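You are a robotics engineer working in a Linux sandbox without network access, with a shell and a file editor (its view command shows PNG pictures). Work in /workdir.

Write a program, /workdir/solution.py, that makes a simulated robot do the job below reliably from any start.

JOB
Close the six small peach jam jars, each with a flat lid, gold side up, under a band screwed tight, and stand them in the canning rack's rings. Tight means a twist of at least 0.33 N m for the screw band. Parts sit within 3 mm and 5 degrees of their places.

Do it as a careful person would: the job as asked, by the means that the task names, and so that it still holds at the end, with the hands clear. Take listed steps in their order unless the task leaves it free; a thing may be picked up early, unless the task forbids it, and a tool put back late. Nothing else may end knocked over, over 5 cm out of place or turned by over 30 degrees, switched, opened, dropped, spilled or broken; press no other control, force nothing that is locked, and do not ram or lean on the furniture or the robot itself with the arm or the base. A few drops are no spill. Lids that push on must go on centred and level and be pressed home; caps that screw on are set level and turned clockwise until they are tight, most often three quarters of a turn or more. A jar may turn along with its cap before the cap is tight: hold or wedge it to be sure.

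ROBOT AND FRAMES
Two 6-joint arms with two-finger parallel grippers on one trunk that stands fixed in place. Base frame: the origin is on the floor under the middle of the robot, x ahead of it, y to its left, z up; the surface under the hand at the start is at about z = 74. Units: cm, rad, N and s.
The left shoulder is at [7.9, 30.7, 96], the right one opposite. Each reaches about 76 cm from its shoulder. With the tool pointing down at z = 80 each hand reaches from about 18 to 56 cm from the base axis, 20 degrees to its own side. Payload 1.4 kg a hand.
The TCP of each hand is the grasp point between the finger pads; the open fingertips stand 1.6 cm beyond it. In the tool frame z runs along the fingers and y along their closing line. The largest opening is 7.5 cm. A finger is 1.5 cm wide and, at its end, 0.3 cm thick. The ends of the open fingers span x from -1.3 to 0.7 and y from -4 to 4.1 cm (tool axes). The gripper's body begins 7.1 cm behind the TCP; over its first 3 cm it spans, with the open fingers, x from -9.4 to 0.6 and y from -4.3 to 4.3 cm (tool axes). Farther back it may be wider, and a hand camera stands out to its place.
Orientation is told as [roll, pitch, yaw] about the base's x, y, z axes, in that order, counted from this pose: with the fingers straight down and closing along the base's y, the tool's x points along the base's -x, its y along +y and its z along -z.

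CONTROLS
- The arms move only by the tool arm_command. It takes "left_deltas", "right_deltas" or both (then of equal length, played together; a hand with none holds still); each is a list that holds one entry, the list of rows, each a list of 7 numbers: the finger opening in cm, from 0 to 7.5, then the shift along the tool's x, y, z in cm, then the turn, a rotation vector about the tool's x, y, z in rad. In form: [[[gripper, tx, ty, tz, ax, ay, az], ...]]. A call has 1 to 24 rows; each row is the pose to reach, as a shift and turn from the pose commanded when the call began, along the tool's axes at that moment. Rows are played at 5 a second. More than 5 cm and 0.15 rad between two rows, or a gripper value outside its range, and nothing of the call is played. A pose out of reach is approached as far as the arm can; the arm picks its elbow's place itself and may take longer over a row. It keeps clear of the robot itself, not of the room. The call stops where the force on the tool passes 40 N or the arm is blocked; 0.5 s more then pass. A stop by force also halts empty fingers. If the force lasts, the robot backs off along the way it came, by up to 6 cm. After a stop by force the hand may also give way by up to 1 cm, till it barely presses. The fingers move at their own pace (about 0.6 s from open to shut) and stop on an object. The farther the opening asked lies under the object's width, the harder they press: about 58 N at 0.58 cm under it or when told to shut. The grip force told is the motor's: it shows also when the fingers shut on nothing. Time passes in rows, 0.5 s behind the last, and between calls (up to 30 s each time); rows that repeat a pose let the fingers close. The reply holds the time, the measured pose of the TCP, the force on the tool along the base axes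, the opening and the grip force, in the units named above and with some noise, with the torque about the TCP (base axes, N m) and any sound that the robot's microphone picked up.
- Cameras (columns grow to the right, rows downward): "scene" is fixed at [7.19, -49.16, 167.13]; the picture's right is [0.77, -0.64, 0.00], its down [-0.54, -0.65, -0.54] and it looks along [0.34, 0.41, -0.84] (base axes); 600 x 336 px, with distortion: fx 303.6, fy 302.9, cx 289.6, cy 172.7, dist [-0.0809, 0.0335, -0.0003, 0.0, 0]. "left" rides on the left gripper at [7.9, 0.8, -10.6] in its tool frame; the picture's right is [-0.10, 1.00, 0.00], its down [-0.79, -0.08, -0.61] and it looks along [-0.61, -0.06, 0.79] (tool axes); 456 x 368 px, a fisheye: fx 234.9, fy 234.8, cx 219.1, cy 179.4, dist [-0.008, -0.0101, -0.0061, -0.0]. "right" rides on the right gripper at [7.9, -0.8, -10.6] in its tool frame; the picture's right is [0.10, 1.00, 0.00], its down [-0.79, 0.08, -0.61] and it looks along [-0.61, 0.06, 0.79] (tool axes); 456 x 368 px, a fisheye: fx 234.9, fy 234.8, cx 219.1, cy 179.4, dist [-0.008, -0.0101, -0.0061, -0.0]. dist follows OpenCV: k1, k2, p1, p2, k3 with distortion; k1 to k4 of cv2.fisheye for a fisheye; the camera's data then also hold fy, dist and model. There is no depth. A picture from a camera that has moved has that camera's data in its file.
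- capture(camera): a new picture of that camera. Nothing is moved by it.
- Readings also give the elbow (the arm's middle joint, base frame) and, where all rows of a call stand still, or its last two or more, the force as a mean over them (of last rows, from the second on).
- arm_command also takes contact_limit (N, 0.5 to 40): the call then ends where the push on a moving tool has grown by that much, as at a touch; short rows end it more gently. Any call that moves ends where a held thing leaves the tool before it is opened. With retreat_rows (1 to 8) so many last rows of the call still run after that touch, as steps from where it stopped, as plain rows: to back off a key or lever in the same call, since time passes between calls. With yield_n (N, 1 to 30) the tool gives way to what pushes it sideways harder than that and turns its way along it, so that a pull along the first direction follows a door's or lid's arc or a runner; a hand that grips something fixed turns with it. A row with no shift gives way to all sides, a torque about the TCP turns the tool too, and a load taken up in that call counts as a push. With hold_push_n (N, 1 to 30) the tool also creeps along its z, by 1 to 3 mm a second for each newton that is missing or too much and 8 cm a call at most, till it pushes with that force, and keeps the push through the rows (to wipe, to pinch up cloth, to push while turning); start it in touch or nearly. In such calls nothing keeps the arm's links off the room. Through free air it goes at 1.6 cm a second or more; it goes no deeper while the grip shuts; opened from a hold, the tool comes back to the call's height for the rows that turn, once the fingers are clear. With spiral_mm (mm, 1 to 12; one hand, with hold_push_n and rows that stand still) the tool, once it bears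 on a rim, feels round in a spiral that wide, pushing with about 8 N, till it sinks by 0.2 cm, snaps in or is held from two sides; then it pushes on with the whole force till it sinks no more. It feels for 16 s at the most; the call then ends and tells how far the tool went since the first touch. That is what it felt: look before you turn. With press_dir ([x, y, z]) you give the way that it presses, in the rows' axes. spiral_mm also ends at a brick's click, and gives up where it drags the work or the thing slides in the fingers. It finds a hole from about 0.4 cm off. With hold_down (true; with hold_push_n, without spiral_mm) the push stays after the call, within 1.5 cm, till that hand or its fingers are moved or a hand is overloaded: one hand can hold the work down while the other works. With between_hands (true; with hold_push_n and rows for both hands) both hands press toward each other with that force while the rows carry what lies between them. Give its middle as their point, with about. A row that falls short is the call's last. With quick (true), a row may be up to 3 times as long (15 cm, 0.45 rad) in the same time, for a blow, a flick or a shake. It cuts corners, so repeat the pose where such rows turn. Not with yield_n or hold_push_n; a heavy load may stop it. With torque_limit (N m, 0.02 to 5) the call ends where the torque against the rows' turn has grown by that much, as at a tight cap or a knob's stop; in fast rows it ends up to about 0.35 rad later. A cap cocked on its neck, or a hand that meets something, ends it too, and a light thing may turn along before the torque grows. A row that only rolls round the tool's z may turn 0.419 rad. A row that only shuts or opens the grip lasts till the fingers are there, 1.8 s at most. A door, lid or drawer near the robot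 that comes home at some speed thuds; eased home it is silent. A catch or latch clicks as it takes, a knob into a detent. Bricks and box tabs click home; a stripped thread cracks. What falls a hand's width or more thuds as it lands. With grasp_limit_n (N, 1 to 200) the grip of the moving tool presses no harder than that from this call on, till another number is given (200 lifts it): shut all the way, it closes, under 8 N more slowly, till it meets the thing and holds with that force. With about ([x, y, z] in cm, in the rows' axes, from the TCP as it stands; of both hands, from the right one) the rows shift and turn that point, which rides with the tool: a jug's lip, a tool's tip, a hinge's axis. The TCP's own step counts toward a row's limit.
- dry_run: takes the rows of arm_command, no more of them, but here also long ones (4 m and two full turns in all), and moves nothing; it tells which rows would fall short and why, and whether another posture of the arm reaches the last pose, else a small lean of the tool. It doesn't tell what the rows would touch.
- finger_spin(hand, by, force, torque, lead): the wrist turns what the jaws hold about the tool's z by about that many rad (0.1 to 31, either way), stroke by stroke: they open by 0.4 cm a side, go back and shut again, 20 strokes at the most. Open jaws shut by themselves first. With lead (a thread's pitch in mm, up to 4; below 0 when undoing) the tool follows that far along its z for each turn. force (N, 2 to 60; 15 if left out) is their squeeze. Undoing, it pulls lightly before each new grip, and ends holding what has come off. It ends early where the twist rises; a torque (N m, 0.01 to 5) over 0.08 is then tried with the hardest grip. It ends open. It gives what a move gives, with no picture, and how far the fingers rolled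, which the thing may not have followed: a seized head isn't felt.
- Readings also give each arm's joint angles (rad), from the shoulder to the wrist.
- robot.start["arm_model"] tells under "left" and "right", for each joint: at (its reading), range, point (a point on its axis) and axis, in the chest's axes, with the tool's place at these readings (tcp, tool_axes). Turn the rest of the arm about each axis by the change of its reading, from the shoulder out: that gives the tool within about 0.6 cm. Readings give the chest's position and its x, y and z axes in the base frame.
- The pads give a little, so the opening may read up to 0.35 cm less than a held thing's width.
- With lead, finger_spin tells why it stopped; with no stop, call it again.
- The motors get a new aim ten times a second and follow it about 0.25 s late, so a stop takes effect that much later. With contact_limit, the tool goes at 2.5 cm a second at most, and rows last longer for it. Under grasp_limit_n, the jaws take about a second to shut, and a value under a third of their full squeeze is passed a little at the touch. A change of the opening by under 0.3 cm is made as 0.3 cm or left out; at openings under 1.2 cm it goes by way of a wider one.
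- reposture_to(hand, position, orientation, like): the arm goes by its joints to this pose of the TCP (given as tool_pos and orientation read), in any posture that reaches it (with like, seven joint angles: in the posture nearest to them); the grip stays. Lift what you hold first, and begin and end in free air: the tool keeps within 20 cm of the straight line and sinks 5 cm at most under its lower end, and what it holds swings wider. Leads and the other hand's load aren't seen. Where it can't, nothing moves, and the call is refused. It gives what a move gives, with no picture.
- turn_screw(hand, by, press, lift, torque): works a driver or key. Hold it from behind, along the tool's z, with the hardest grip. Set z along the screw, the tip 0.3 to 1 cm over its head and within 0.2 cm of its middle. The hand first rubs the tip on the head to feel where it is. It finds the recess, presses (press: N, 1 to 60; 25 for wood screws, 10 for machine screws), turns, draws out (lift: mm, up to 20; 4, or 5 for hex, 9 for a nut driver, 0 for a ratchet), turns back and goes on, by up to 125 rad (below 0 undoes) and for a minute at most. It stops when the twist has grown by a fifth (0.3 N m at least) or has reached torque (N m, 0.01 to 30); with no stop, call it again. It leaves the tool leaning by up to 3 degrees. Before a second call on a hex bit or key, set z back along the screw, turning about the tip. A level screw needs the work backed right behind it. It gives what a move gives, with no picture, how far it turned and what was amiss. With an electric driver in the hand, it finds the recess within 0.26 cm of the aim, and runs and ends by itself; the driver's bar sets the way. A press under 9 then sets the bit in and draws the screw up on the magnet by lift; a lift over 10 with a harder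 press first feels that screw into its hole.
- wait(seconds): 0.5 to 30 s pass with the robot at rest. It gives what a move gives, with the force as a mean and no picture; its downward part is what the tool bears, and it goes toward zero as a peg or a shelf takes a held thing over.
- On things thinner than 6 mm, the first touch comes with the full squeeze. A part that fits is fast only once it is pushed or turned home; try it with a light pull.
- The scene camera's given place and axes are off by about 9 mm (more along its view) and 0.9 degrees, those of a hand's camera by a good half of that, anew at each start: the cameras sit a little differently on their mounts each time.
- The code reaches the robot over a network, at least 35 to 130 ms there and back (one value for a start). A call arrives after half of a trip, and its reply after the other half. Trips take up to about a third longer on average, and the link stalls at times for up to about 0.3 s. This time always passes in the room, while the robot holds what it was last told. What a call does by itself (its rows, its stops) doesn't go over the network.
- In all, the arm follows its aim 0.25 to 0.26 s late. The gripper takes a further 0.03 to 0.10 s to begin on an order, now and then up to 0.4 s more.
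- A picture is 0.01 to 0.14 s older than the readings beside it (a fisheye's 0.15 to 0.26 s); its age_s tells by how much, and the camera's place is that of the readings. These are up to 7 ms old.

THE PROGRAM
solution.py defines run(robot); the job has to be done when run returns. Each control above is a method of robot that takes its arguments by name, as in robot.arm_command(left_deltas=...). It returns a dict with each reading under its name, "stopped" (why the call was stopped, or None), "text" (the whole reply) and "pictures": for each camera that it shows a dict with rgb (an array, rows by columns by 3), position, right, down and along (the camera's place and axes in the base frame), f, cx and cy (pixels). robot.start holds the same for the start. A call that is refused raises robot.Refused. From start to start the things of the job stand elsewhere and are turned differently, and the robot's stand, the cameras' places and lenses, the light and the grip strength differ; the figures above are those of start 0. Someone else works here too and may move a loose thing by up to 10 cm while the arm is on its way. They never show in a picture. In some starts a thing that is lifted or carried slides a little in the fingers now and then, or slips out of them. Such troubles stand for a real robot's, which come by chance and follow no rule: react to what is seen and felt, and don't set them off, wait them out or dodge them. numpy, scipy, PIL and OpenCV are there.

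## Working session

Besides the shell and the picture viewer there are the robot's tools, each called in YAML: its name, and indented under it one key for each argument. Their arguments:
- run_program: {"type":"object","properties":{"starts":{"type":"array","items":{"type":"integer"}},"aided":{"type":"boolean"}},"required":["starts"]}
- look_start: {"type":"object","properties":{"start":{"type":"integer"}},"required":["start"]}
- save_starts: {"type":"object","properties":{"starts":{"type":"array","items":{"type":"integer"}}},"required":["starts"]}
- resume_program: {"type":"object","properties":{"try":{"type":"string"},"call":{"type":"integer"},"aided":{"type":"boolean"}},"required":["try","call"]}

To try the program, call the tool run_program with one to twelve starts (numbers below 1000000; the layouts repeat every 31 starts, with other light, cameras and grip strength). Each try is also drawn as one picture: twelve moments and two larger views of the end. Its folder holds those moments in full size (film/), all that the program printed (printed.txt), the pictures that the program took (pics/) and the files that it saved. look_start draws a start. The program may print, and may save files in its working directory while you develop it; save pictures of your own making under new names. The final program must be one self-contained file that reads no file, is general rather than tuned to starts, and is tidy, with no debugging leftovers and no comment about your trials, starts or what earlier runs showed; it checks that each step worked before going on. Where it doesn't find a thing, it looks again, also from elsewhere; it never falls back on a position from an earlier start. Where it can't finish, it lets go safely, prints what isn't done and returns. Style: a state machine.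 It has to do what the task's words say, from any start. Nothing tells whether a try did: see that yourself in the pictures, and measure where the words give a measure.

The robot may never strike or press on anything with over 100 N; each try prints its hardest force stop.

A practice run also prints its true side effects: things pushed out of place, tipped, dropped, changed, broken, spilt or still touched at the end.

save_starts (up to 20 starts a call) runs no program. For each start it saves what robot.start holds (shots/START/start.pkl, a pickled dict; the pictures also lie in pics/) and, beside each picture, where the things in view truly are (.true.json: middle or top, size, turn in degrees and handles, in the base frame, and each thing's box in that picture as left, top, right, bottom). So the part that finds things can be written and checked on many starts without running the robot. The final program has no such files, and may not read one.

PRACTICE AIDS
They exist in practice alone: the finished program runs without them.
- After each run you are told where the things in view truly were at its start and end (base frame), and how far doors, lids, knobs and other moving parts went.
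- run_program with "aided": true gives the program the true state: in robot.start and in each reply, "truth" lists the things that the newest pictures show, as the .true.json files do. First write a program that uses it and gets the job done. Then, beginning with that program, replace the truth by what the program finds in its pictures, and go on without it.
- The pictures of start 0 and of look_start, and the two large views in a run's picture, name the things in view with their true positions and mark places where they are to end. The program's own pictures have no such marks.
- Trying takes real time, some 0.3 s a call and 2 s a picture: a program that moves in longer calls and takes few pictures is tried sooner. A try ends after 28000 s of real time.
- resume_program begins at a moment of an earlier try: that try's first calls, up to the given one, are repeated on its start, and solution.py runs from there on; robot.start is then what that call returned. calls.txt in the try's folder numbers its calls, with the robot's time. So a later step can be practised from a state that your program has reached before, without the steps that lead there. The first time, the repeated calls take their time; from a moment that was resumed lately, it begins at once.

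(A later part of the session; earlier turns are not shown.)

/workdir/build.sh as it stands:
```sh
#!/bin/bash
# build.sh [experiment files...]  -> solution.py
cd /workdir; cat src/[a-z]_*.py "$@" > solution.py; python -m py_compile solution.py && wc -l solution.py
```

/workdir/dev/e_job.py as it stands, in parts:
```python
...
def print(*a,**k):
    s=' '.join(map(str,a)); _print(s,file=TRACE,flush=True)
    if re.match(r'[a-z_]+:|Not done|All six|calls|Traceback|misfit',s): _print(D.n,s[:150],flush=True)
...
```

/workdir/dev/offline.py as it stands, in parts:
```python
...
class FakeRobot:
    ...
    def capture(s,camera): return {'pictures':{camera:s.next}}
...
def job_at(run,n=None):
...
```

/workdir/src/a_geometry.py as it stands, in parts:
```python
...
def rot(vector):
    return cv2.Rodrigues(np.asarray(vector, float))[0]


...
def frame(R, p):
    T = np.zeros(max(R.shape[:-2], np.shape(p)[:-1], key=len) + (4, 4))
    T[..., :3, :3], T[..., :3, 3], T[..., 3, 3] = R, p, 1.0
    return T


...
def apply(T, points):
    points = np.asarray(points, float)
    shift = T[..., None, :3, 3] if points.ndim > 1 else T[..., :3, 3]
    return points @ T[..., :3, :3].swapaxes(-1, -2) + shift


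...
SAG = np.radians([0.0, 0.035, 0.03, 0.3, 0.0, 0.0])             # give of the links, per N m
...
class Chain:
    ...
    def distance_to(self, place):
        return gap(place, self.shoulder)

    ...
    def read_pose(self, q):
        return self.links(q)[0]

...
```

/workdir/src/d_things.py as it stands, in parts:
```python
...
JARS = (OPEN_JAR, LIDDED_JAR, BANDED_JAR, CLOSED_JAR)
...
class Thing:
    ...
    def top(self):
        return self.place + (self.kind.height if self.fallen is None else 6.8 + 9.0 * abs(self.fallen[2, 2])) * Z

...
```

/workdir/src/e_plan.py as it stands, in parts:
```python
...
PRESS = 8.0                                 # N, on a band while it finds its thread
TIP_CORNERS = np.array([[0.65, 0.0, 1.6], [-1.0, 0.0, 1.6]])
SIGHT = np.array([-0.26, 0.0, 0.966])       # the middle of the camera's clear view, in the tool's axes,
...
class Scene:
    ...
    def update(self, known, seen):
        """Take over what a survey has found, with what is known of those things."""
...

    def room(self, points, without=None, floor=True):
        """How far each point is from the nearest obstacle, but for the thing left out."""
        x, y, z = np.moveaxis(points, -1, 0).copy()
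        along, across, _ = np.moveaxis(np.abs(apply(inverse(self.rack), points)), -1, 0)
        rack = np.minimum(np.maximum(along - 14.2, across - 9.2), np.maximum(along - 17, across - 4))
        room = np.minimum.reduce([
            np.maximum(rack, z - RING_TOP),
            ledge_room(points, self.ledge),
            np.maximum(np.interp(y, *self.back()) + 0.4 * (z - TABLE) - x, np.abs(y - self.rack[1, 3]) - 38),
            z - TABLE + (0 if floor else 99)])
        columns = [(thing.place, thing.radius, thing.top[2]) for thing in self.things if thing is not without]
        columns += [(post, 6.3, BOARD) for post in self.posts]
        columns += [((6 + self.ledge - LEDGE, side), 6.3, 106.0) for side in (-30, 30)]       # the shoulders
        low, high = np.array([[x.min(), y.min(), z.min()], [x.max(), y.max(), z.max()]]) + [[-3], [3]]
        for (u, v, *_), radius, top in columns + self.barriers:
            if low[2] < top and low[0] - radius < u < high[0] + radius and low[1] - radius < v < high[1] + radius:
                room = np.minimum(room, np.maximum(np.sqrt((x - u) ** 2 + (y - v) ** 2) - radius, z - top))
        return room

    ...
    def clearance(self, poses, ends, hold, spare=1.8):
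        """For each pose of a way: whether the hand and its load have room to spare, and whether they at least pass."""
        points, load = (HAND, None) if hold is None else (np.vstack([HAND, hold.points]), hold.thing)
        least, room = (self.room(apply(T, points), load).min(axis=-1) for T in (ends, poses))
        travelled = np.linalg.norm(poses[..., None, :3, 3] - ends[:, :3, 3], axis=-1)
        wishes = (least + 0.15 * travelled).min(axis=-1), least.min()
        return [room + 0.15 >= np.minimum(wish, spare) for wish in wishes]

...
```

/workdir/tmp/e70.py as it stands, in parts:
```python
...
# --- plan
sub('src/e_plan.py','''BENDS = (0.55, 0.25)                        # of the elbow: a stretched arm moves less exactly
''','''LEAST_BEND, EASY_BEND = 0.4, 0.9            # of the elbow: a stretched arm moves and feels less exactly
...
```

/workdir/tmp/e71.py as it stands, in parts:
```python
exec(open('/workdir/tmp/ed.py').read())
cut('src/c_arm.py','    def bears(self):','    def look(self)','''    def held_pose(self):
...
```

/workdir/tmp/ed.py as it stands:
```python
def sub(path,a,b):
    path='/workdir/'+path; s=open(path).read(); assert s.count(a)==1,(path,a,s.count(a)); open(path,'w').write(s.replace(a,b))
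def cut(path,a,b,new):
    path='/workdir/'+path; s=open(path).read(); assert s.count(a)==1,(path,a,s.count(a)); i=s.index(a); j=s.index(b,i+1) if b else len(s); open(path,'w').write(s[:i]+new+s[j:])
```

View /workdir/tmp/a.png

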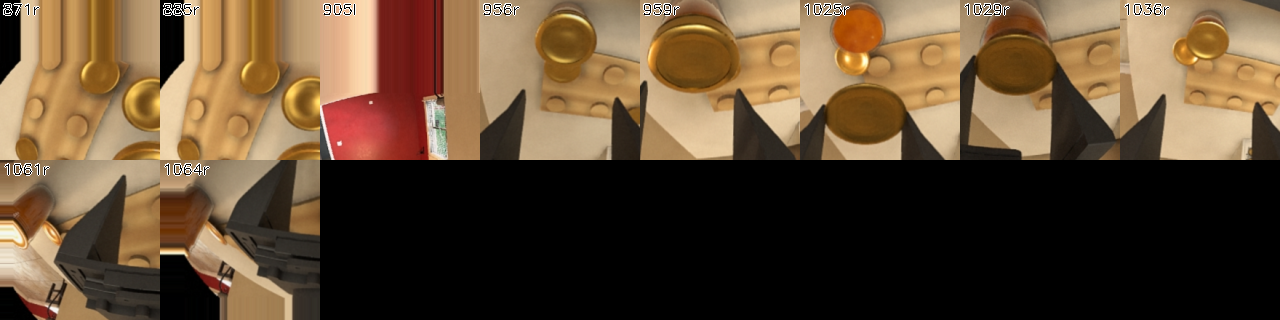

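```bash
cd /workdir && python3 - <<'EOF'
import glob
caps=[l.split() for l in open('runs/049_start75/calls.txt') if 'capture' in l]
fs=sorted((x for x in glob.glob('runs/049_start75/pics/*_*.json') if 'true' not in x and '/000_' not in x),key=lambda x:int(x.split('/')[-1].split('_')[0]))
print(len(caps),len(fs))
for c,f in zip(caps,fs):
    n=int(f.split('/')[-1].split('_')[0])
    if 940<n<1040: print(c[0],c[1],f.split('/')[-1])
EOF
sed -n 925,965p runs/049_start75/calls.txt | tr '\n' ';'; echo; cat src/c_arm.py
```

```text
238 238
890 1666.4 956_right.json
893 1670.5 959_right.json
902 1687.4 968_right.json
913 1704.8 979_right.json
917 1715.5 984_left.json
922 1721.8 989_left.json
946 1779.0 1013_right.json
950 1784.1 1017_right.json
956 1793.3 1023_right.json
958 1797.2 1025_right.json
962 1802.7 1029_right.json
968 1813.5 1036_right.json
971 1824.9 1039_left.json
925 1727.3 s arm_command;926 1729.1 s arm_command;927 1730.8 s arm_command;928 1732.2 s arm_command;929 1733.4 s arm_command;930 1735.3 s arm_command;931 1740.2 s arm_command;932 1745.6 s arm_command;933 1749.8 s arm_command;934 1751.5 s arm_command;935 1753.5 s arm_command;936 1754.9 s arm_command;937 1756.2 s arm_command;938 1758.0 s arm_command;939 1759.8 s arm_command;940 1761.0 s arm_command;941 1763.5 s arm_command;942 1765.3 s arm_command;943 1770.7 s arm_command;944 1773.3 s arm_command;945 1778.5 s arm_command;946 1779.0 s capture;947 1780.8 s arm_command;948 1782.2 s arm_command;949 1783.6 s arm_command;950 1784.1 s capture;951 1785.9 s arm_command;952 1787.7 s arm_command;953 1789.2 s arm_command;954 1790.7 s arm_command;955 1792.7 s arm_command;956 1793.3 s capture;957 1796.7 s arm_command;958 1797.2 s capture;959 1799.0 s arm_command;960 1800.8 s arm_command;961 1802.2 s arm_command;962 1802.7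 s capture;963 1804.1 s arm_command;964 1805.5 s arm_command;965 1806.6 s arm_command;
# ---------------------------------------------------------------- one arm

OPEN = 7.5
BASE_PITCH = -0.015      # the arms' feet usually stand tilted back by this much
FINGERTIPS = np.array([[0.63, -3.86, 1.12], [0.63, 3.86, 1.12]])    # their corners seen by the camera


class Setback(Exception):
    """A step did not work; the state machine looks again and decides anew."""


def strides(poses, speed, turn):
    """How many rows it takes from each pose to the next, at up to speed cm and turn rad a row."""
    steps = np.diff(poses, axis=0)
    return np.maximum(np.linalg.norm(steps[:, :3, 3], axis=1) / speed,
                      np.linalg.norm(steps[:, :3, :3], axis=(1, 2)) / np.sqrt(2) / turn) + 1e-6


def paced(way, speed):
    """Rows along a way (the pose for each share of it) that start and end gently, at up to speed cm a row."""
    cruise = int(np.ceil(6 * strides(way(np.linspace(0, 1, 7)), speed, 0.125).max()))
    paces = np.array([0.3, 0.7] + [1.0] * (cruise - 2) + [0.7, 0.3] if cruise > 1 else [0.6, 0.4])
    return way(np.cumsum(paces) / paces.sum())


def line(A, B, speed):
    return paced(lambda share: between(A, B, share), speed)


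class Arm:
    """An arm with its camera. Poses are true ones, as far as the calibration knows them."""

    def __init__(self, link, name):
        self.link, self.name = link, name
        start = link.reply
        self.chain = Chain(start["arm_model"][name], frame(np.array(start["chest axes"]).T, start["chest position"]))
        self.mount = self.read_mount = inverse(self.read_pose) @ Picture(start["pictures"][name]).read_pose
        self.hidden = None              # the pixels that the hand itself covers
        self.opening = OPEN
        self.load = 0.0                 # N, the weight that the hand bears
        self.aim = None                 # the commanded pose, while the hand presses
        self.hold = None
        self.rack_views, self.greys = [], []

    def reading(self, what):
        return self.link.reply[f"{self.name}_{what}"]

    @property
    def read_pose(self):
        R = Rotation.from_euler("xyz", self.reading("orientation")).as_matrix()
        return frame(R @ TOOL_DOWN, self.reading("tool_pos"))

    @property
    def joints(self):
        return self.chain.read_joints(self.read_pose)

    @property
    def pose(self):
        return self.chain.true_pose(self.joints, self.load)

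    @property
    def width(self):
        return self.reading("finger_gap")

    @property
    def force(self):
        """What the hand feels beside its load."""
        return self.reading("contact_force") + self.load * Z

    @property
    def touches(self):
        return self.force[2] > 5.5 or np.linalg.norm(self.force) > 12.0

    @property
    def held_pose(self):
        return self.pose @ self.hold.in_tool

    @property
    def unburdened(self):
        """Whether a lifted jar still stands on something, as its missing weight tells."""
        return self.load > 0 and self.force[2] > 2.4 and self.held_pose[2, 3] < TABLE + 5.5

    def can_halt(self, poses, hold):
        """Whether the arm can stand still with this load: the robot takes too long a lag for a blockage."""
        return self.chain.give(poses, hold.thing.kind.weight) < 4.0

    def look(self):
        time.sleep(0.5)                 # pictures are older than the readings, so the arm must have come to rest
        picture = Picture(self.link.call("capture", camera=self.name)["pictures"][self.name], hidden=self.hidden)
        picture.joints = self.chain.read_joints(picture.read_pose @ inverse(self.read_mount))
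        picture.tool = self.chain.true_pose(picture.joints, self.load)
        picture.pose = picture.tool @ self.mount
        return picture

    def sweep(self, A, B, speed):
        """Rows from A to B on which all joints move evenly."""
        chain = self.chain
        a, b = chain.read_joints(inverse(chain.base) @ np.array([A, B]))
        return paced(lambda share: chain.base @ chain.read_pose(a + np.outer(share, b - a)), speed)

    def play(self, poses, push=None, twist=0.0, load=None, **limit):
        """Follow the poses row by row; tells whether the given limit ended the move.

        The soft joints are aimed beyond the poses, so that they bear the load (N) and the fingertips press
        straight down with push (N, one number or one for each pose) and twist clockwise (N m)."""
        chain, poses = self.chain, np.array(poses)
        if not chain.reaches(poses, margin=-0.1, bend=0.02).all():
            raise Setback(f"a pose is out of the {self.name} arm's reach")
        origin = chain.aim(self.joints, -self.load) if self.aim is None else self.aim
        loads = np.interp(np.arange(len(poses)), [-1, min(3, len(poses) - 1)],
                          [self.load, self.load if load is None else load])
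        aims = chain.aim(chain.true_joints(poses, loads), (0.0 if push is None else push) - loads, twist)
        aims = np.array([origin, *aims])
        counts = np.ceil(strides(aims, 4.5, 0.14))
        aims = np.vstack([between(A, B, np.arange(1, n + 1) / n) for A, B, n in zip(aims, aims[1:], counts)])
        self.aim, self.load = None, loads[-1]
        for first in range(0, len(aims), 24):
            part = aims[first:first + 24]
            steps = inverse(origin) @ part
            if self.rows(np.c_[steps[:, :3, 3], rotvec(steps[:, :3, :3])], **limit):
                return True
            if push is not None and "out of reach" in self.link.reply["text"]:
                raise Setback(f"the {self.name} arm cannot press there")
            origin = part[-1]
        if np.linalg.norm((self.pose - poses[-1])[:3, 3]) > (4.0 if "out of reach" in self.link.reply["text"] else 7.0):
            raise Setback(f"the {self.name} arm has fallen short")
        self.aim = None if push is None else origin
        return False

    def rows(self, rows, **options):
        rows = [[float(v) for v in (self.opening, *row)] for row in rows]
        reply = self.link.call("arm_command", **{f"{self.name}_deltas": [rows]}, **options)
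        stopped = reply["stopped"]
        if stopped and not ("torque_limit" in options and "torque" in stopped):
            raise Setback(stopped)
        return bool(stopped)

    def move(self, goal, speed=1.0, **options):
        """Go straight to the goal and come to rest there."""
        self.play([*line(self.pose, goal, speed), goal, goal], **options)

    def rise(self, height):
        """Go up, and in toward the shoulder as far as a stretched arm needs to."""
        heading = about("z", self.chain.heading_to(self.pose[:3, 3]))[:, 0]
        goals = shifted(self.pose, height * Z - np.outer([0.0, 0.7, 1.4, 2.1], heading))
        goal = next(iter(goals[self.chain.bend(goals) > 0.45]), goals[-1])
        for _ in range(3):
            self.move(goal)
            if self.pose[2, 3] > goal[2, 3] - 1.0:
                break

    def is_at(self, goal, within):
        """Whether the hand, or the foot of what it holds, is this near the goal: forward, sideways and up."""
        point = np.zeros(3) if self.hold is None else self.hold.in_tool[:3, 3]
        error = np.array([np.cross(goal[:3, 1], Z), goal[:3, 1], Z]) @ apply(goal - self.pose, point)
        return np.all(np.abs(error) < within) and np.linalg.norm(rotvec(goal[:3, :3] @ self.pose[:3, :3].T)) < 0.015

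    def settle(self, goal, within, tries=4):
        """Creep to the goal until the hand is there, or touches something."""
        for _ in range(tries):
            if self.is_at(goal, within) or self.touches:
                break
            self.move(goal)

    def descend(self, goal, step):
        """Go straight down in short steps, each mending the last one's drift; tells whether the way was free."""
        height = self.pose[2, 3] - goal[2, 3]
        for rest in np.linspace(height, 0, max(int(np.ceil(height / step)), 1) + 1)[1:]:
            self.move(raised(goal, rest), 0.6)
            if self.touches:
                return False
        return True

    def relax(self):
        """Stop pressing."""
        if self.aim is not None:
            self.play([self.pose] * 2, push=0.0)
            self.aim = None
        for _ in range(5):
            if self.force[2] > 5.5:
                self.rise(0.5)

    def grip(self, opening, force=200):
        self.opening = opening
        self.rows(np.zeros((2, 6)), grasp_limit_n=force)

    # ---- calibration on the rack's grid of holes

    def note_rack(self, picture):
        """Keep what a picture tells of the camera's pose over the rack's grid."""
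        self.greys.append(picture.bright)
        found = find_holes(picture)
        if found is None:
            return None
        pixels, cells, turn = found
        holes = np.c_[cells * HOLE_PITCH, np.zeros(len(cells))]
        R = rot([0, 0, turn])
        guess = inverse(frame(R, np.mean(picture.on_plane(pixels, PLATE) - holes @ R.T, axis=0))) @ picture.pose

        def moved(x):
            return guess @ frame(rot(x[3:]), x[:3])

        fit = least_squares(lambda x: (picture.image_of(apply(inverse(moved(x)), holes)) - pixels).ravel(),
                            np.zeros(6), loss="soft_l1", f_scale=0.3)
        if np.median(np.abs(fit.fun)) > 0.25:
            return None
        camera = moved(fit.x)
        self.rack_views.append((picture.joints, camera, holes))
        return apply(picture.pose @ inverse(camera), holes)

    def calibrate(self, picture):
        """Fit the joints' offsets, the base and the camera's mount; returns the rack's pose, or None."""
        grey = np.percentile(self.greys, 70, axis=0)
        tips = find_fingertips(grey, picture.image_of(apply(inverse(self.read_mount), FINGERTIPS)))
        chain, views = self.chain, self.rack_views
        joints, cameras = (np.array([view[k] for view in views]) for k in (0, 1))
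        prior = np.r_[np.radians([0.3, 0.4, 2.5, 2.0, 2.5]), [0.5] * 3, [0.007] * 3, 0.6, 0.004, 0.008, 9, 9, 1]
        first = chain.true_pose(views[0][0]) @ self.mount @ inverse(views[0][1])
        first = frame(rot([0, 0, rotvec(first[:3, :3])[2]]), [*first[:2, 3], PLATE])

        def adopt(x):
            chain.offsets = np.r_[0.0, x[:5]]
            self.mount = frame(rot(x[8:11]) @ self.read_mount[:3, :3], self.read_mount[:3, 3] + x[5:8])
            R = rot([x[12], x[13] + BASE_PITCH, 0])
            chain.base = frame(R, chain.shoulder - R @ chain.shoulder + x[11] * Z)
            return frame(rot([0, 0, x[16]]) @ first[:3, :3], first[:3, 3] + [x[14], x[15], 0])

        def align(grid):
            """For each view, the whole steps and quarter turns that lay its holes on the common grid."""
            shifts = []
            for q, camera, holes in views:
                seen = inverse(grid) @ chain.true_pose(q) @ self.mount @ inverse(camera)
                R = rot([0, 0, np.round(rotvec(seen[:3, :3])[2] / (np.pi / 2)) * np.pi / 2])
                middle = holes.mean(axis=0)
                steps = np.round((apply(seen, middle) - R @ middle) / HOLE_PITCH) * [1, 1, 0]
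                shifts.append(frame(R, steps * HOLE_PITCH))
            return shifts

        def errors(x, shifts, trust):
            grid = adopt(x)
            E = inverse(chain.true_pose(joints)) @ grid @ np.array(shifts) @ cameras @ inverse(self.mount)
            misses = np.c_[trust * E[:, :3, 3] / 0.06, rotvec(E[:, :3, :3]) / 0.002].ravel()
            fingers = (picture.image_of(apply(inverse(self.mount), FINGERTIPS)) - tips).ravel() / 0.25
            return np.concatenate([misses, fingers, x / prior])

        x = np.zeros(len(prior))
        for trust in (0.0, 0.3, 1.0):
            shifts = align(adopt(x))
            fit = least_squares(errors, x, args=(shifts, trust), loss="soft_l1", f_scale=2, x_scale=prior, max_nfev=12)
            x = fit.x
        self.misfit = float(np.sqrt(np.mean(fit.fun[:-len(prior)] ** 2)))
        self.hidden = gripper_mask(grey, tips)
        grid = adopt(x)
        rack = rack_in_grid(np.vstack([apply(shift, view[2]) for view, shift in zip(views, shifts)]))
        return None if rack is None or self.misfit > 2.5 else grid @ rack


def gripper_mask(grey, tips):
    """The pixels that the open hand hides, from a blend of its pictures in which only the hand stays dark."""
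    u, v = np.round(tips.mean(axis=0)).astype(int)
    level = (np.median(grey[v + 130:v + 170, u - 40:u + 40]) + np.median(grey[v - 60:v + 40, u - 30:u + 30])) / 2
    dark = grey < level
    dark[:int(tips[:, 1].min()) - 4] = False
    dark[v + 135:] = True
    _, labels = cv2.connectedComponents(dark.astype(np.uint8))
    return cv2.dilate((labels == labels[-1, u]).astype(np.uint8), np.ones((5, 5), np.uint8)) > 0


def rack_in_grid(holes):
    """The rack's pose in a grid of which these holes were seen, or None if they leave it open."""
    cells = np.round(holes[:, :2] / HOLE_PITCH).astype(int)
    options = []
    for size, turn in ((HOLE_COUNT, 0.0), (HOLE_COUNT[::-1], np.pi / 2)):
        middle = np.median(cells, axis=0).astype(int) - size // 2
        for step in np.ndindex(13, 13):
            low = middle + np.array(step) - 6
            inside = np.all((cells >= low) & (cells < low + size), axis=1).sum()
            options.append((inside, *(low + (size - 1) / 2) * HOLE_PITCH, turn))
    (count, x, y, turn), (second, *_) = sorted(options, reverse=True)[:2]
    return frame(rot([0, 0, turn]), [x, y, 0]) if count >= second + 3 and count > 0.9 * len(cells) else None


class Link:
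    """The robot, with its newest readings."""

    def __init__(self, robot):
        self.robot, self.reply = robot, dict(robot.start)

    def call(self, control, **arguments):
        try:
            reply = getattr(self.robot, control)(**arguments)
        except self.robot.Refused as refusal:
            raise Setback(f"{control} was refused: {refusal}") from None
        self.reply.update(reply)
        return reply
```

```bash
cd /workdir && cat > tmp/probe.py <<'EOF'
def run(robot):
    s=robot.start
    print({k:s[k] for k in ('time','left_tool_pos','left_orientation','left_contact_force','left_finger_gap','right_tool_pos') if k in s})
    for cam in ('scene','left','right'):
        r=robot.capture(camera=cam)
        for t in r.get('truth',[]):
            c=t['centre']
            if c[1]<-5 or c[2]>84.5 or t['tilt']>2: print(cam,t['name'],c,t['foot_top_z'],t['tilt'])
EOF
cp tmp/probe.py solution.py
```

```text
(no output)
```

resume_program:
  try: "049_start75"
  call: 932
  aided: true

```text
start 75: the program ran to its end; ended at 1746 s after 3 calls; force stops 0; side effects: jj jar3 is still touched; picture: runs/050_start75/film.png
truly, at the start (base frame, cm): canning rack middle [33.8, 11.2, 75.6], turned 178.0 degrees; small peach jam jar middle [31.3, 55.8, 78.9], turned -106.0 degrees; flat jam lid middle [33.5, -7.5, 76.0], turned 180.0 degrees; small peach jam jar middle [19.6, 27.1, 78.9], turned 100.0 degrees; flat jam lid middle [33.5, -17.5, 76.0], turned 180.0 degrees; small peach jam jar middle [43.3, 46.8, 78.9], turned 3.0 degrees; flat jam lid middle [33.5, -27.5, 76.0], turned 180.0 degrees; small peach jam jar middle [51.4, 61.3, 78.9], turned -115.0 degrees; flat jam lid middle [43.5, -7.5, 76.0], turned 180.0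 degrees; small peach jam jar middle [45.3, 30.8, 78.9], turned 112.0 degrees; flat jam lid middle [43.5, -17.5, 76.0], turned 180.0 degrees; small peach jam jar middle [54.3, 42.0, 78.9], turned -170.0 degrees; flat jam lid middle [43.5, -27.5, 76.0], turned 180.0 degrees; screw band middle [53.2, -16.6, 74.8], turned -12.0 degrees; screw band middle [29.4, 38.0, 74.8], turned -18.0 degrees; screw band middle [23.8, -17.8, 74.8], turned -24.0 degrees
truly, at the end (base frame, cm): canning rack middle [33.7, 11.2, 75.6], turned 178.0 degrees; flat jam lid middle [43.2, 5.9, 84.3], turned 128.0 degrees; small peach jam jar middle [19.6, 27.1, 78.9], turned 100.0 degrees; flat jam lid middle [43.5, 15.6, 84.3], turned 93.0 degrees; small peach jam jar middle [43.2, 6.0, 79.4], turned -156.0 degrees; flat jam lid middle [33.5, -27.5, 76.0], turned -180.0 degrees; small peach jam jar middle [48.5, -17.9, 83.3], turned 152.0 degrees; flat jam lid middle [43.5, -7.5, 76.0], turned -180.0 degrees; small peach jam jar middle [43.5, 15.6, 79.4], turned -29.0 degrees; flat jam lid middle [33.9, 16.0, 84.3], turned 159.0 degrees; screw band middle [33.9, 15.9, 83.9], turned -20.0 degrees; screw band middle [43.2, 6.0, 83.9], turned 34.0 degrees; screw band middle [43.5, 15.6, 83.9], turned 108.0 degrees; screw band middle [28.3, 66.3, 74.8], turned 8.0 degrees; lid board middle [38.5, -17.5, 74.9], turned -90.0 degrees; canning leaflet middle [70.1, 11.8, 87.3], turned -90.0 degrees
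{'time': 1745.6, 'left_tool_pos': [48.83, -16.57, 86.04], 'left_orientation': [-0.061, -1.046, -1.482], 'left_contact_force': [-0.4, 0.6, -4.5], 'left_finger_gap': 6.58, 'right_tool_pos': [22.41, -49.47, 96.64]}
scene flat jam lid [33.5, -27.5, 76.0] [75.8, 76.2] 0
scene small peach jam jar [48.5, -17.9, 83.3] [78.2, 88.3] 2
scene flat jam lid [43.5, -7.5, 76.0] [75.8, 76.2] 0
left flat jam lid [33.5, -27.5, 76.0] [75.8, 76.2] 0
left small peach jam jar [48.5, -17.9, 83.3] [78.2, 88.3] 2
left flat jam lid [43.5, -7.5, 76.0] [75.8, 76.2] 0
right flat jam lid [33.5, -27.5, 76.0] [75.8, 76.2] 0
right small peach jam jar [48.5, -17.9, 83.3] [78.2, 88.3] 2
right flat jam lid [43.5, -7.5, 76.0] [75.8, 76.2] 0
right lid board [38.5, -17.5, 74.9] [74.0, 75.8] 0
right canning leaflet [70.1, 11.8, 87.3] [74.0, 100.5] 0
```

resume_program:
  try: "049_start75"
  call: 933
  aided: true

```text
start 75: the program ran to its end; ended at 1750 s after 3 calls; force stops 0; side effects: jj jar3 is still touched; picture: runs/051_start75/film.png
truly, at the start (base frame, cm): canning rack middle [33.8, 11.2, 75.6], turned 178.0 degrees; small peach jam jar middle [31.3, 55.8, 78.9], turned -106.0 degrees; flat jam lid middle [33.5, -7.5, 76.0], turned 180.0 degrees; small peach jam jar middle [19.6, 27.1, 78.9], turned 100.0 degrees; flat jam lid middle [33.5, -17.5, 76.0], turned 180.0 degrees; small peach jam jar middle [43.3, 46.8, 78.9], turned 3.0 degrees; flat jam lid middle [33.5, -27.5, 76.0], turned 180.0 degrees; small peach jam jar middle [51.4, 61.3, 78.9], turned -115.0 degrees; flat jam lid middle [43.5, -7.5, 76.0], turned 180.0 degrees; small peach jam jar middle [45.3, 30.8, 78.9], turned 112.0 degrees; flat jam lid middle [43.5, -17.5, 76.0], turned 180.0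 degrees; small peach jam jar middle [54.3, 42.0, 78.9], turned -170.0 degrees; flat jam lid middle [43.5, -27.5, 76.0], turned 180.0 degrees; screw band middle [53.2, -16.6, 74.8], turned -12.0 degrees; screw band middle [29.4, 38.0, 74.8], turned -18.0 degrees; screw band middle [23.8, -17.8, 74.8], turned -24.0 degrees
truly, at the end (base frame, cm): canning rack middle [33.7, 11.2, 75.6], turned 178.0 degrees; flat jam lid middle [43.2, 5.9, 84.3], turned 128.0 degrees; small peach jam jar middle [19.6, 27.1, 78.9], turned 100.0 degrees; flat jam lid middle [43.5, 15.6, 84.3], turned 93.0 degrees; flat jam lid middle [30.9, -31.6, 75.0], turned -134.0 degrees; small peach jam jar middle [23.8, -27.7, 80.3], turned 124.0 degrees; screw band middle [43.2, 6.0, 83.9], turned 34.0 degrees; screw band middle [43.5, 15.6, 83.9], turned 108.0 degrees; screw band middle [28.3, 66.3, 74.8], turned 8.0 degrees; lid board middle [38.5, -17.5, 74.9], turned -90.0 degrees
{'time': 1749.8, 'left_tool_pos': [24.57, -26.5, 83.8], 'left_orientation': [-0.074, -1.04, -1.962], 'left_contact_force': [-0.3, 0.4, -5.2], 'left_finger_gap': 6.58, 'right_tool_pos': [22.39, -49.47, 96.67]}
scene flat jam lid [30.9, -31.6, 75.0] [73.6, 76.4] 17
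scene small peach jam jar [23.8, -27.7, 80.3] [75.3, 85.4] 2
scene lid board [38.5, -17.5, 74.9] [74.0, 75.8] 0
left flat jam lid [30.9, -31.6, 75.0] [73.6, 76.4] 17
left small peach jam jar [23.8, -27.7, 80.3] [75.3, 85.4] 2
left lid board [38.5, -17.5, 74.9] [74.0, 75.8] 0
right flat jam lid [30.9, -31.6, 75.0] [73.6, 76.4] 17
right small peach jam jar [23.8, -27.7, 80.3] [75.3, 85.4] 2
right lid board [38.5, -17.5, 74.9] [74.0, 75.8] 0
```

```bash
cd /workdir && ./build.sh && cat > tmp/endoff.py <<'EOF'
# endoff.py: lines "start: rack x y yaw | x y, x y, ..." on stdin -> offsets from the rings
import sys,numpy as np
np.set_printoptions(precision=2,suppress=True,linewidth=200); A=[]
for l in sys.stdin:
    if not l.strip(): continue
    s,r=l.split(':'); r,j=r.split('|'); x,y,a=map(float,r.split()); J=np.array([list(map(float,p.split())) for p in j.split(',')])
    R=np.array([[u,v] for u in(-9.65,0,9.65) for v in(-4.8,4.8)]); best=[]
    for d in np.linspace(-.5,.5,11):
        c,sn=np.cos(np.radians(a+d)),np.sin(np.radians(a+d)); P=R@np.array([[c,sn],[-sn,c]])+[x,y]
        D=J[:,None]-P; k=np.linalg.norm(D,axis=2).argmin(1); best.append(D[np.arange(len(J)),k])
    best=np.array(best); n=np.linalg.norm(best,axis=2); i=(n**2).sum(1).argmin()
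    print(s,len(J),'nominal',np.sort(n[5])[::-1],'best-yaw max %.2f'%n[i].max(),'worst-yaw max %.2f'%n.max()); A+=list(best[5])
A=np.array(A); print('mean',A.mean(0),'std',A.std(0),'n',len(A),'>.2:',(np.linalg.norm(A,axis=1)>.2).sum(),'>.25:',(np.linalg.norm(A,axis=1)>.25).sum())
EOF
python3 tmp/endoff.py <<'EOF'
13: 33.8 11.2 178 | 24.3 16.3, 43.6 15.5, 34.1 16.1, 43.1 6.0, 33.6 6.4, 23.9 6.9
31: 51.3 3.7 -88 | 46.2 13.3, 46.6 3.7, 56.3 -6.0, 46.8 -6.1, 55.8 13.6, 56.2 3.9
32: 55.3 13.9 -92 | 50.5 14.0, 50.8 23.7, 60.5 23.5, 50.3 4.3, 59.7 4.2, 60.2 13.8
39: 44.8 2.9 179 | 35.0 -1.6, 54.6 7.5, 54.2 -2.2, 44.9 7.8, 44.7 -1.9, 35.3 7.9
41: 43.4 9.0 -1 | 33.6 14.0, 53.1 13.6, 33.6 4.4, 43.3 4.2, 53.0 4.1
46: 49.8 19.8 -94 | 45.7 29.8, 44.4 10.5, 55.3 29.2, 54.0 9.9, 45.1 20.2
47: 43.9 4.8 -90 | 39.2 4.9, 39.1 -5.1, 48.7 14.5, 39.0 14.4
48: 48.5 -0.9 -89 | 53.3 -1.0, 43.5 8.7, 53.4 -10.5, 43.8 -10.6
50: 44.1 -2.1 179 | 44.2 2.7, 44.1 -6.9, 53.9 2.5, 34.4 -6.6, 34.4 3.0, 53.7 -7.0
75: 33.7 11.2 178 | 43.2 6.0, 24.1 16.3, 43.5 15.6, 33.9 16.0
69: 38.5 5.0 -90 | 33.8 5.0, 33.7 14.6, 43.3 14.7, 33.7 -4.7, 43.2 -4.6, 43.4 5.0
80: 40.3 13.6 -90 | 35.4 4.0, 45.1 13.6, 45.2 23.3, 35.5 13.7, 35.5 23.3
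EOF
echo; cat runs/0[2-4]*/printed.txt | grep -E "^[0-9]* ?[a-z_]+: " | sed -E 's/^[0-9]+ //; s/in row [0-9]+ //; s/; the commanded.*//' | cut -c1-110 | sort | uniq -c | sort -rn | grep -E "left the tool|has moved|not where|slid|does not hold|sit well" | head -40
```

```text
2333 solution.py
13 6 nominal [0.19 0.18 0.17 0.16 0.04 0.03] best-yaw max 0.14 worst-yaw max 0.28
31 6 nominal [0.26 0.19 0.13 0.11 0.1  0.04] best-yaw max 0.19 worst-yaw max 0.34
32 6 nominal [0.18 0.14 0.13 0.12 0.07 0.04] best-yaw max 0.15 worst-yaw max 0.27
39 6 nominal [0.21 0.15 0.1  0.07 0.07 0.02] best-yaw max 0.13 worst-yaw max 0.30
41 5 nominal [0.24 0.08 0.07 0.04 0.02] best-yaw max 0.23 worst-yaw max 0.28
46 5 nominal [0.11 0.11 0.1  0.06 0.04] best-yaw max 0.12 worst-yaw max 0.20
47 4 nominal [0.25 0.14 0.11 0.05] best-yaw max 0.23 worst-yaw max 0.30
48 4 nominal [0.18 0.08 0.08 0.05] best-yaw max 0.15 worst-yaw max 0.23
50 6 nominal [0.19 0.13 0.08 0.08 0.07 0.02] best-yaw max 0.18 worst-yaw max 0.23
75 4 nominal [0.13 0.07 0.06 0.03] best-yaw max 0.13 worst-yaw max 0.20
69 6 nominal [0.11 0.1  0.1  0.05 0.05 0.05] best-yaw max 0.11 worst-yaw max 0.18
80 5 nominal [0.11 0.11 0.1  0.05 0.  ] best-yaw max 0.09 worst-yaw max 0.21
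mean [-0.    0.01] std [0.08 0.09] n 63 >.2: 4 >.25: 1

     30 put_band: the jar with a lid has moved
     11 put_band: the band has moved
     10 shift: the open jar has moved
      6 stand_in_rack: stopped (left hand): the held thing left the tool
      6 shift: the jar with a loose band is not where it was
      6 put_band: the jar with a lid is not where it was
      4 stand_in_rack: stopped (right hand): the held thing left the tool
      4 shift: the band has moved
      4 put_band: the band does not sit well in the fingers
      3 shift: stopped (left hand): the held thing left the tool
      3 shift: something is in the way of the open jar, or it has slid in the fingers
      3 regrip_band: the closed jar has moved
      3 raise_jar: the fallen jar is not where it was
      3 put_lid: the open jar is not where it was
      2 stand_in_rack: the rack has moved
      2 regrip_band: the jar with a loose band is not where it was
      2 raise_jar: stopped (right hand): the held thing left the tool
      2 put_lid: the lid is not where it was
      2 put_lid: the lid has moved
      1 x: the left hand does not hold the fallen jar
      1 x: stopped (left hand): the held thing left the tool
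      1 stand_in_rack: something is in the way of the closed jar, or it has slid in the fingers
      1 shift: the left hand does not hold the open jar
      1 recover: the jar has slid down in the fingers
      1 put_lid: the right hand does not hold the lid
      1 put_lid: the jar has moved
      1 put_band: the right hand does not hold the band
      1 put_band: the band is not where it was
      1 check_in_ring: the closed jar is not where it was
      1 centre_in_ring: the closed jar has moved
      1 centre_in_ring: something is in the way of the closed jar, or it has slid in the fingers
```

```bash
cd /workdir && python3 - <<'EOF'
exec(open('tmp/ed.py').read())
sub('src/e_plan.py','''    def room(self, points, without=None, floor=True):
        """How far each point is from the nearest obstacle, but for the thing left out."""''','''    def room(self, points, without=None, floor=True, headroom=0.0):
        """How far each point is from the nearest obstacle, but for the thing left out; flat things may get headroom."""''')
sub('src/e_plan.py','''        columns = [(thing.place, thing.radius, thing.top[2]) for thing in self.things if thing is not without]
''','''        columns = [(thing.place, thing.radius, thing.top[2] + (0.0 if thing.kind in JARS else headroom))
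                   for thing in self.things if thing is not without]
''')
sub('src/e_plan.py','''        least, room = (self.room(apply(T, points), load).min(axis=-1) for T in (ends, poses))
''','''        least, room = (self.room(apply(T, points), load, headroom=SAG).min(axis=-1) for T in (ends, poses))
''')
sub('src/e_plan.py','''TIP_CORNERS =''','''SAG = 1.3                                   # a load may pass this much lower than it is aimed
TIP_CORNERS =''')
EOF
cat > tmp/sags.py <<'EOF'
# sags.py runs: planned against reached height of the hand at the ends of calls that carry a jar
exec(open('dev/offline.py').read())
rows=[]
for run in sys.argv[1:]:
    try: J=job_at(run)
    except Exception as e: print(run,e); continue
    d=J.d; rep=dict(J.left.link.reply); prev=None
    for a in J.arms:
        aim=None; last=None
        for n,control,kw,r in d['log']:
            key=f'{a.name}_deltas'
            if key in kw and last is not None:
                R=np.array(kw[key][0]); w=r[a.name+'_finger_gap']; F=r[a.name+'_contact_force'][2]
                a.link.reply.update(last); q0=a.joints; loaded=last[a.name+'_contact_force'][2]<-2.5 and 6.3<w<7.3
                if loaded and len(R)>=8 and np.linalg.norm(R[-1,1:4])>8 and not r['stopped']:
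                    origin=a.chain.aim(q0,-4.2); aim=origin@frame(rot(R[-1,4:]),R[-1,1:4])
                    a.link.reply.update(r); q=a.joints; now=a.chain.aim(q,-4.2)
                    rows.append((a.chain.distance_to(a.read_pose[:3,3]),(now-aim)[2,3],len(R),a.read_pose[2,3]))
            last=r
rows=np.array(rows); print(len(rows))
for lo,hi in((0,35),(35,45),(45,52),(52,58),(58,64),(64,90)):
    s=rows[(rows[:,0]>=lo)&(rows[:,0]<hi),1]
    if len(s): print(lo,hi,len(s),'mean %.2f std %.2f min %.2f'%(s.mean(),s.std(),s.min()),np.sort(s)[:5])
EOF
python3 tmp/sags.py $(cd runs; ls -d 048_* 045_*)
```

```text
729
0 35 390 mean 0.03 std 0.24 min -0.65 [-0.65 -0.55 -0.51 -0.48 -0.47]
35 45 189 mean 0.23 std 0.31 min -0.71 [-0.71 -0.67 -0.65 -0.63 -0.61]
45 52 103 mean 0.33 std 0.31 min -0.26 [-0.26 -0.22 -0.14 -0.09 -0.08]
52 58 32 mean 0.31 std 0.36 min -0.30 [-0.3  -0.19 -0.17 -0.11 -0.09]
58 64 9 mean 0.26 std 0.31 min -0.05 [-0.05 -0.05  0.03  0.11  0.15]
64 90 6 mean 0.35 std 0.29 min -0.14 [-0.14  0.2   0.3   0.47  0.48]
```

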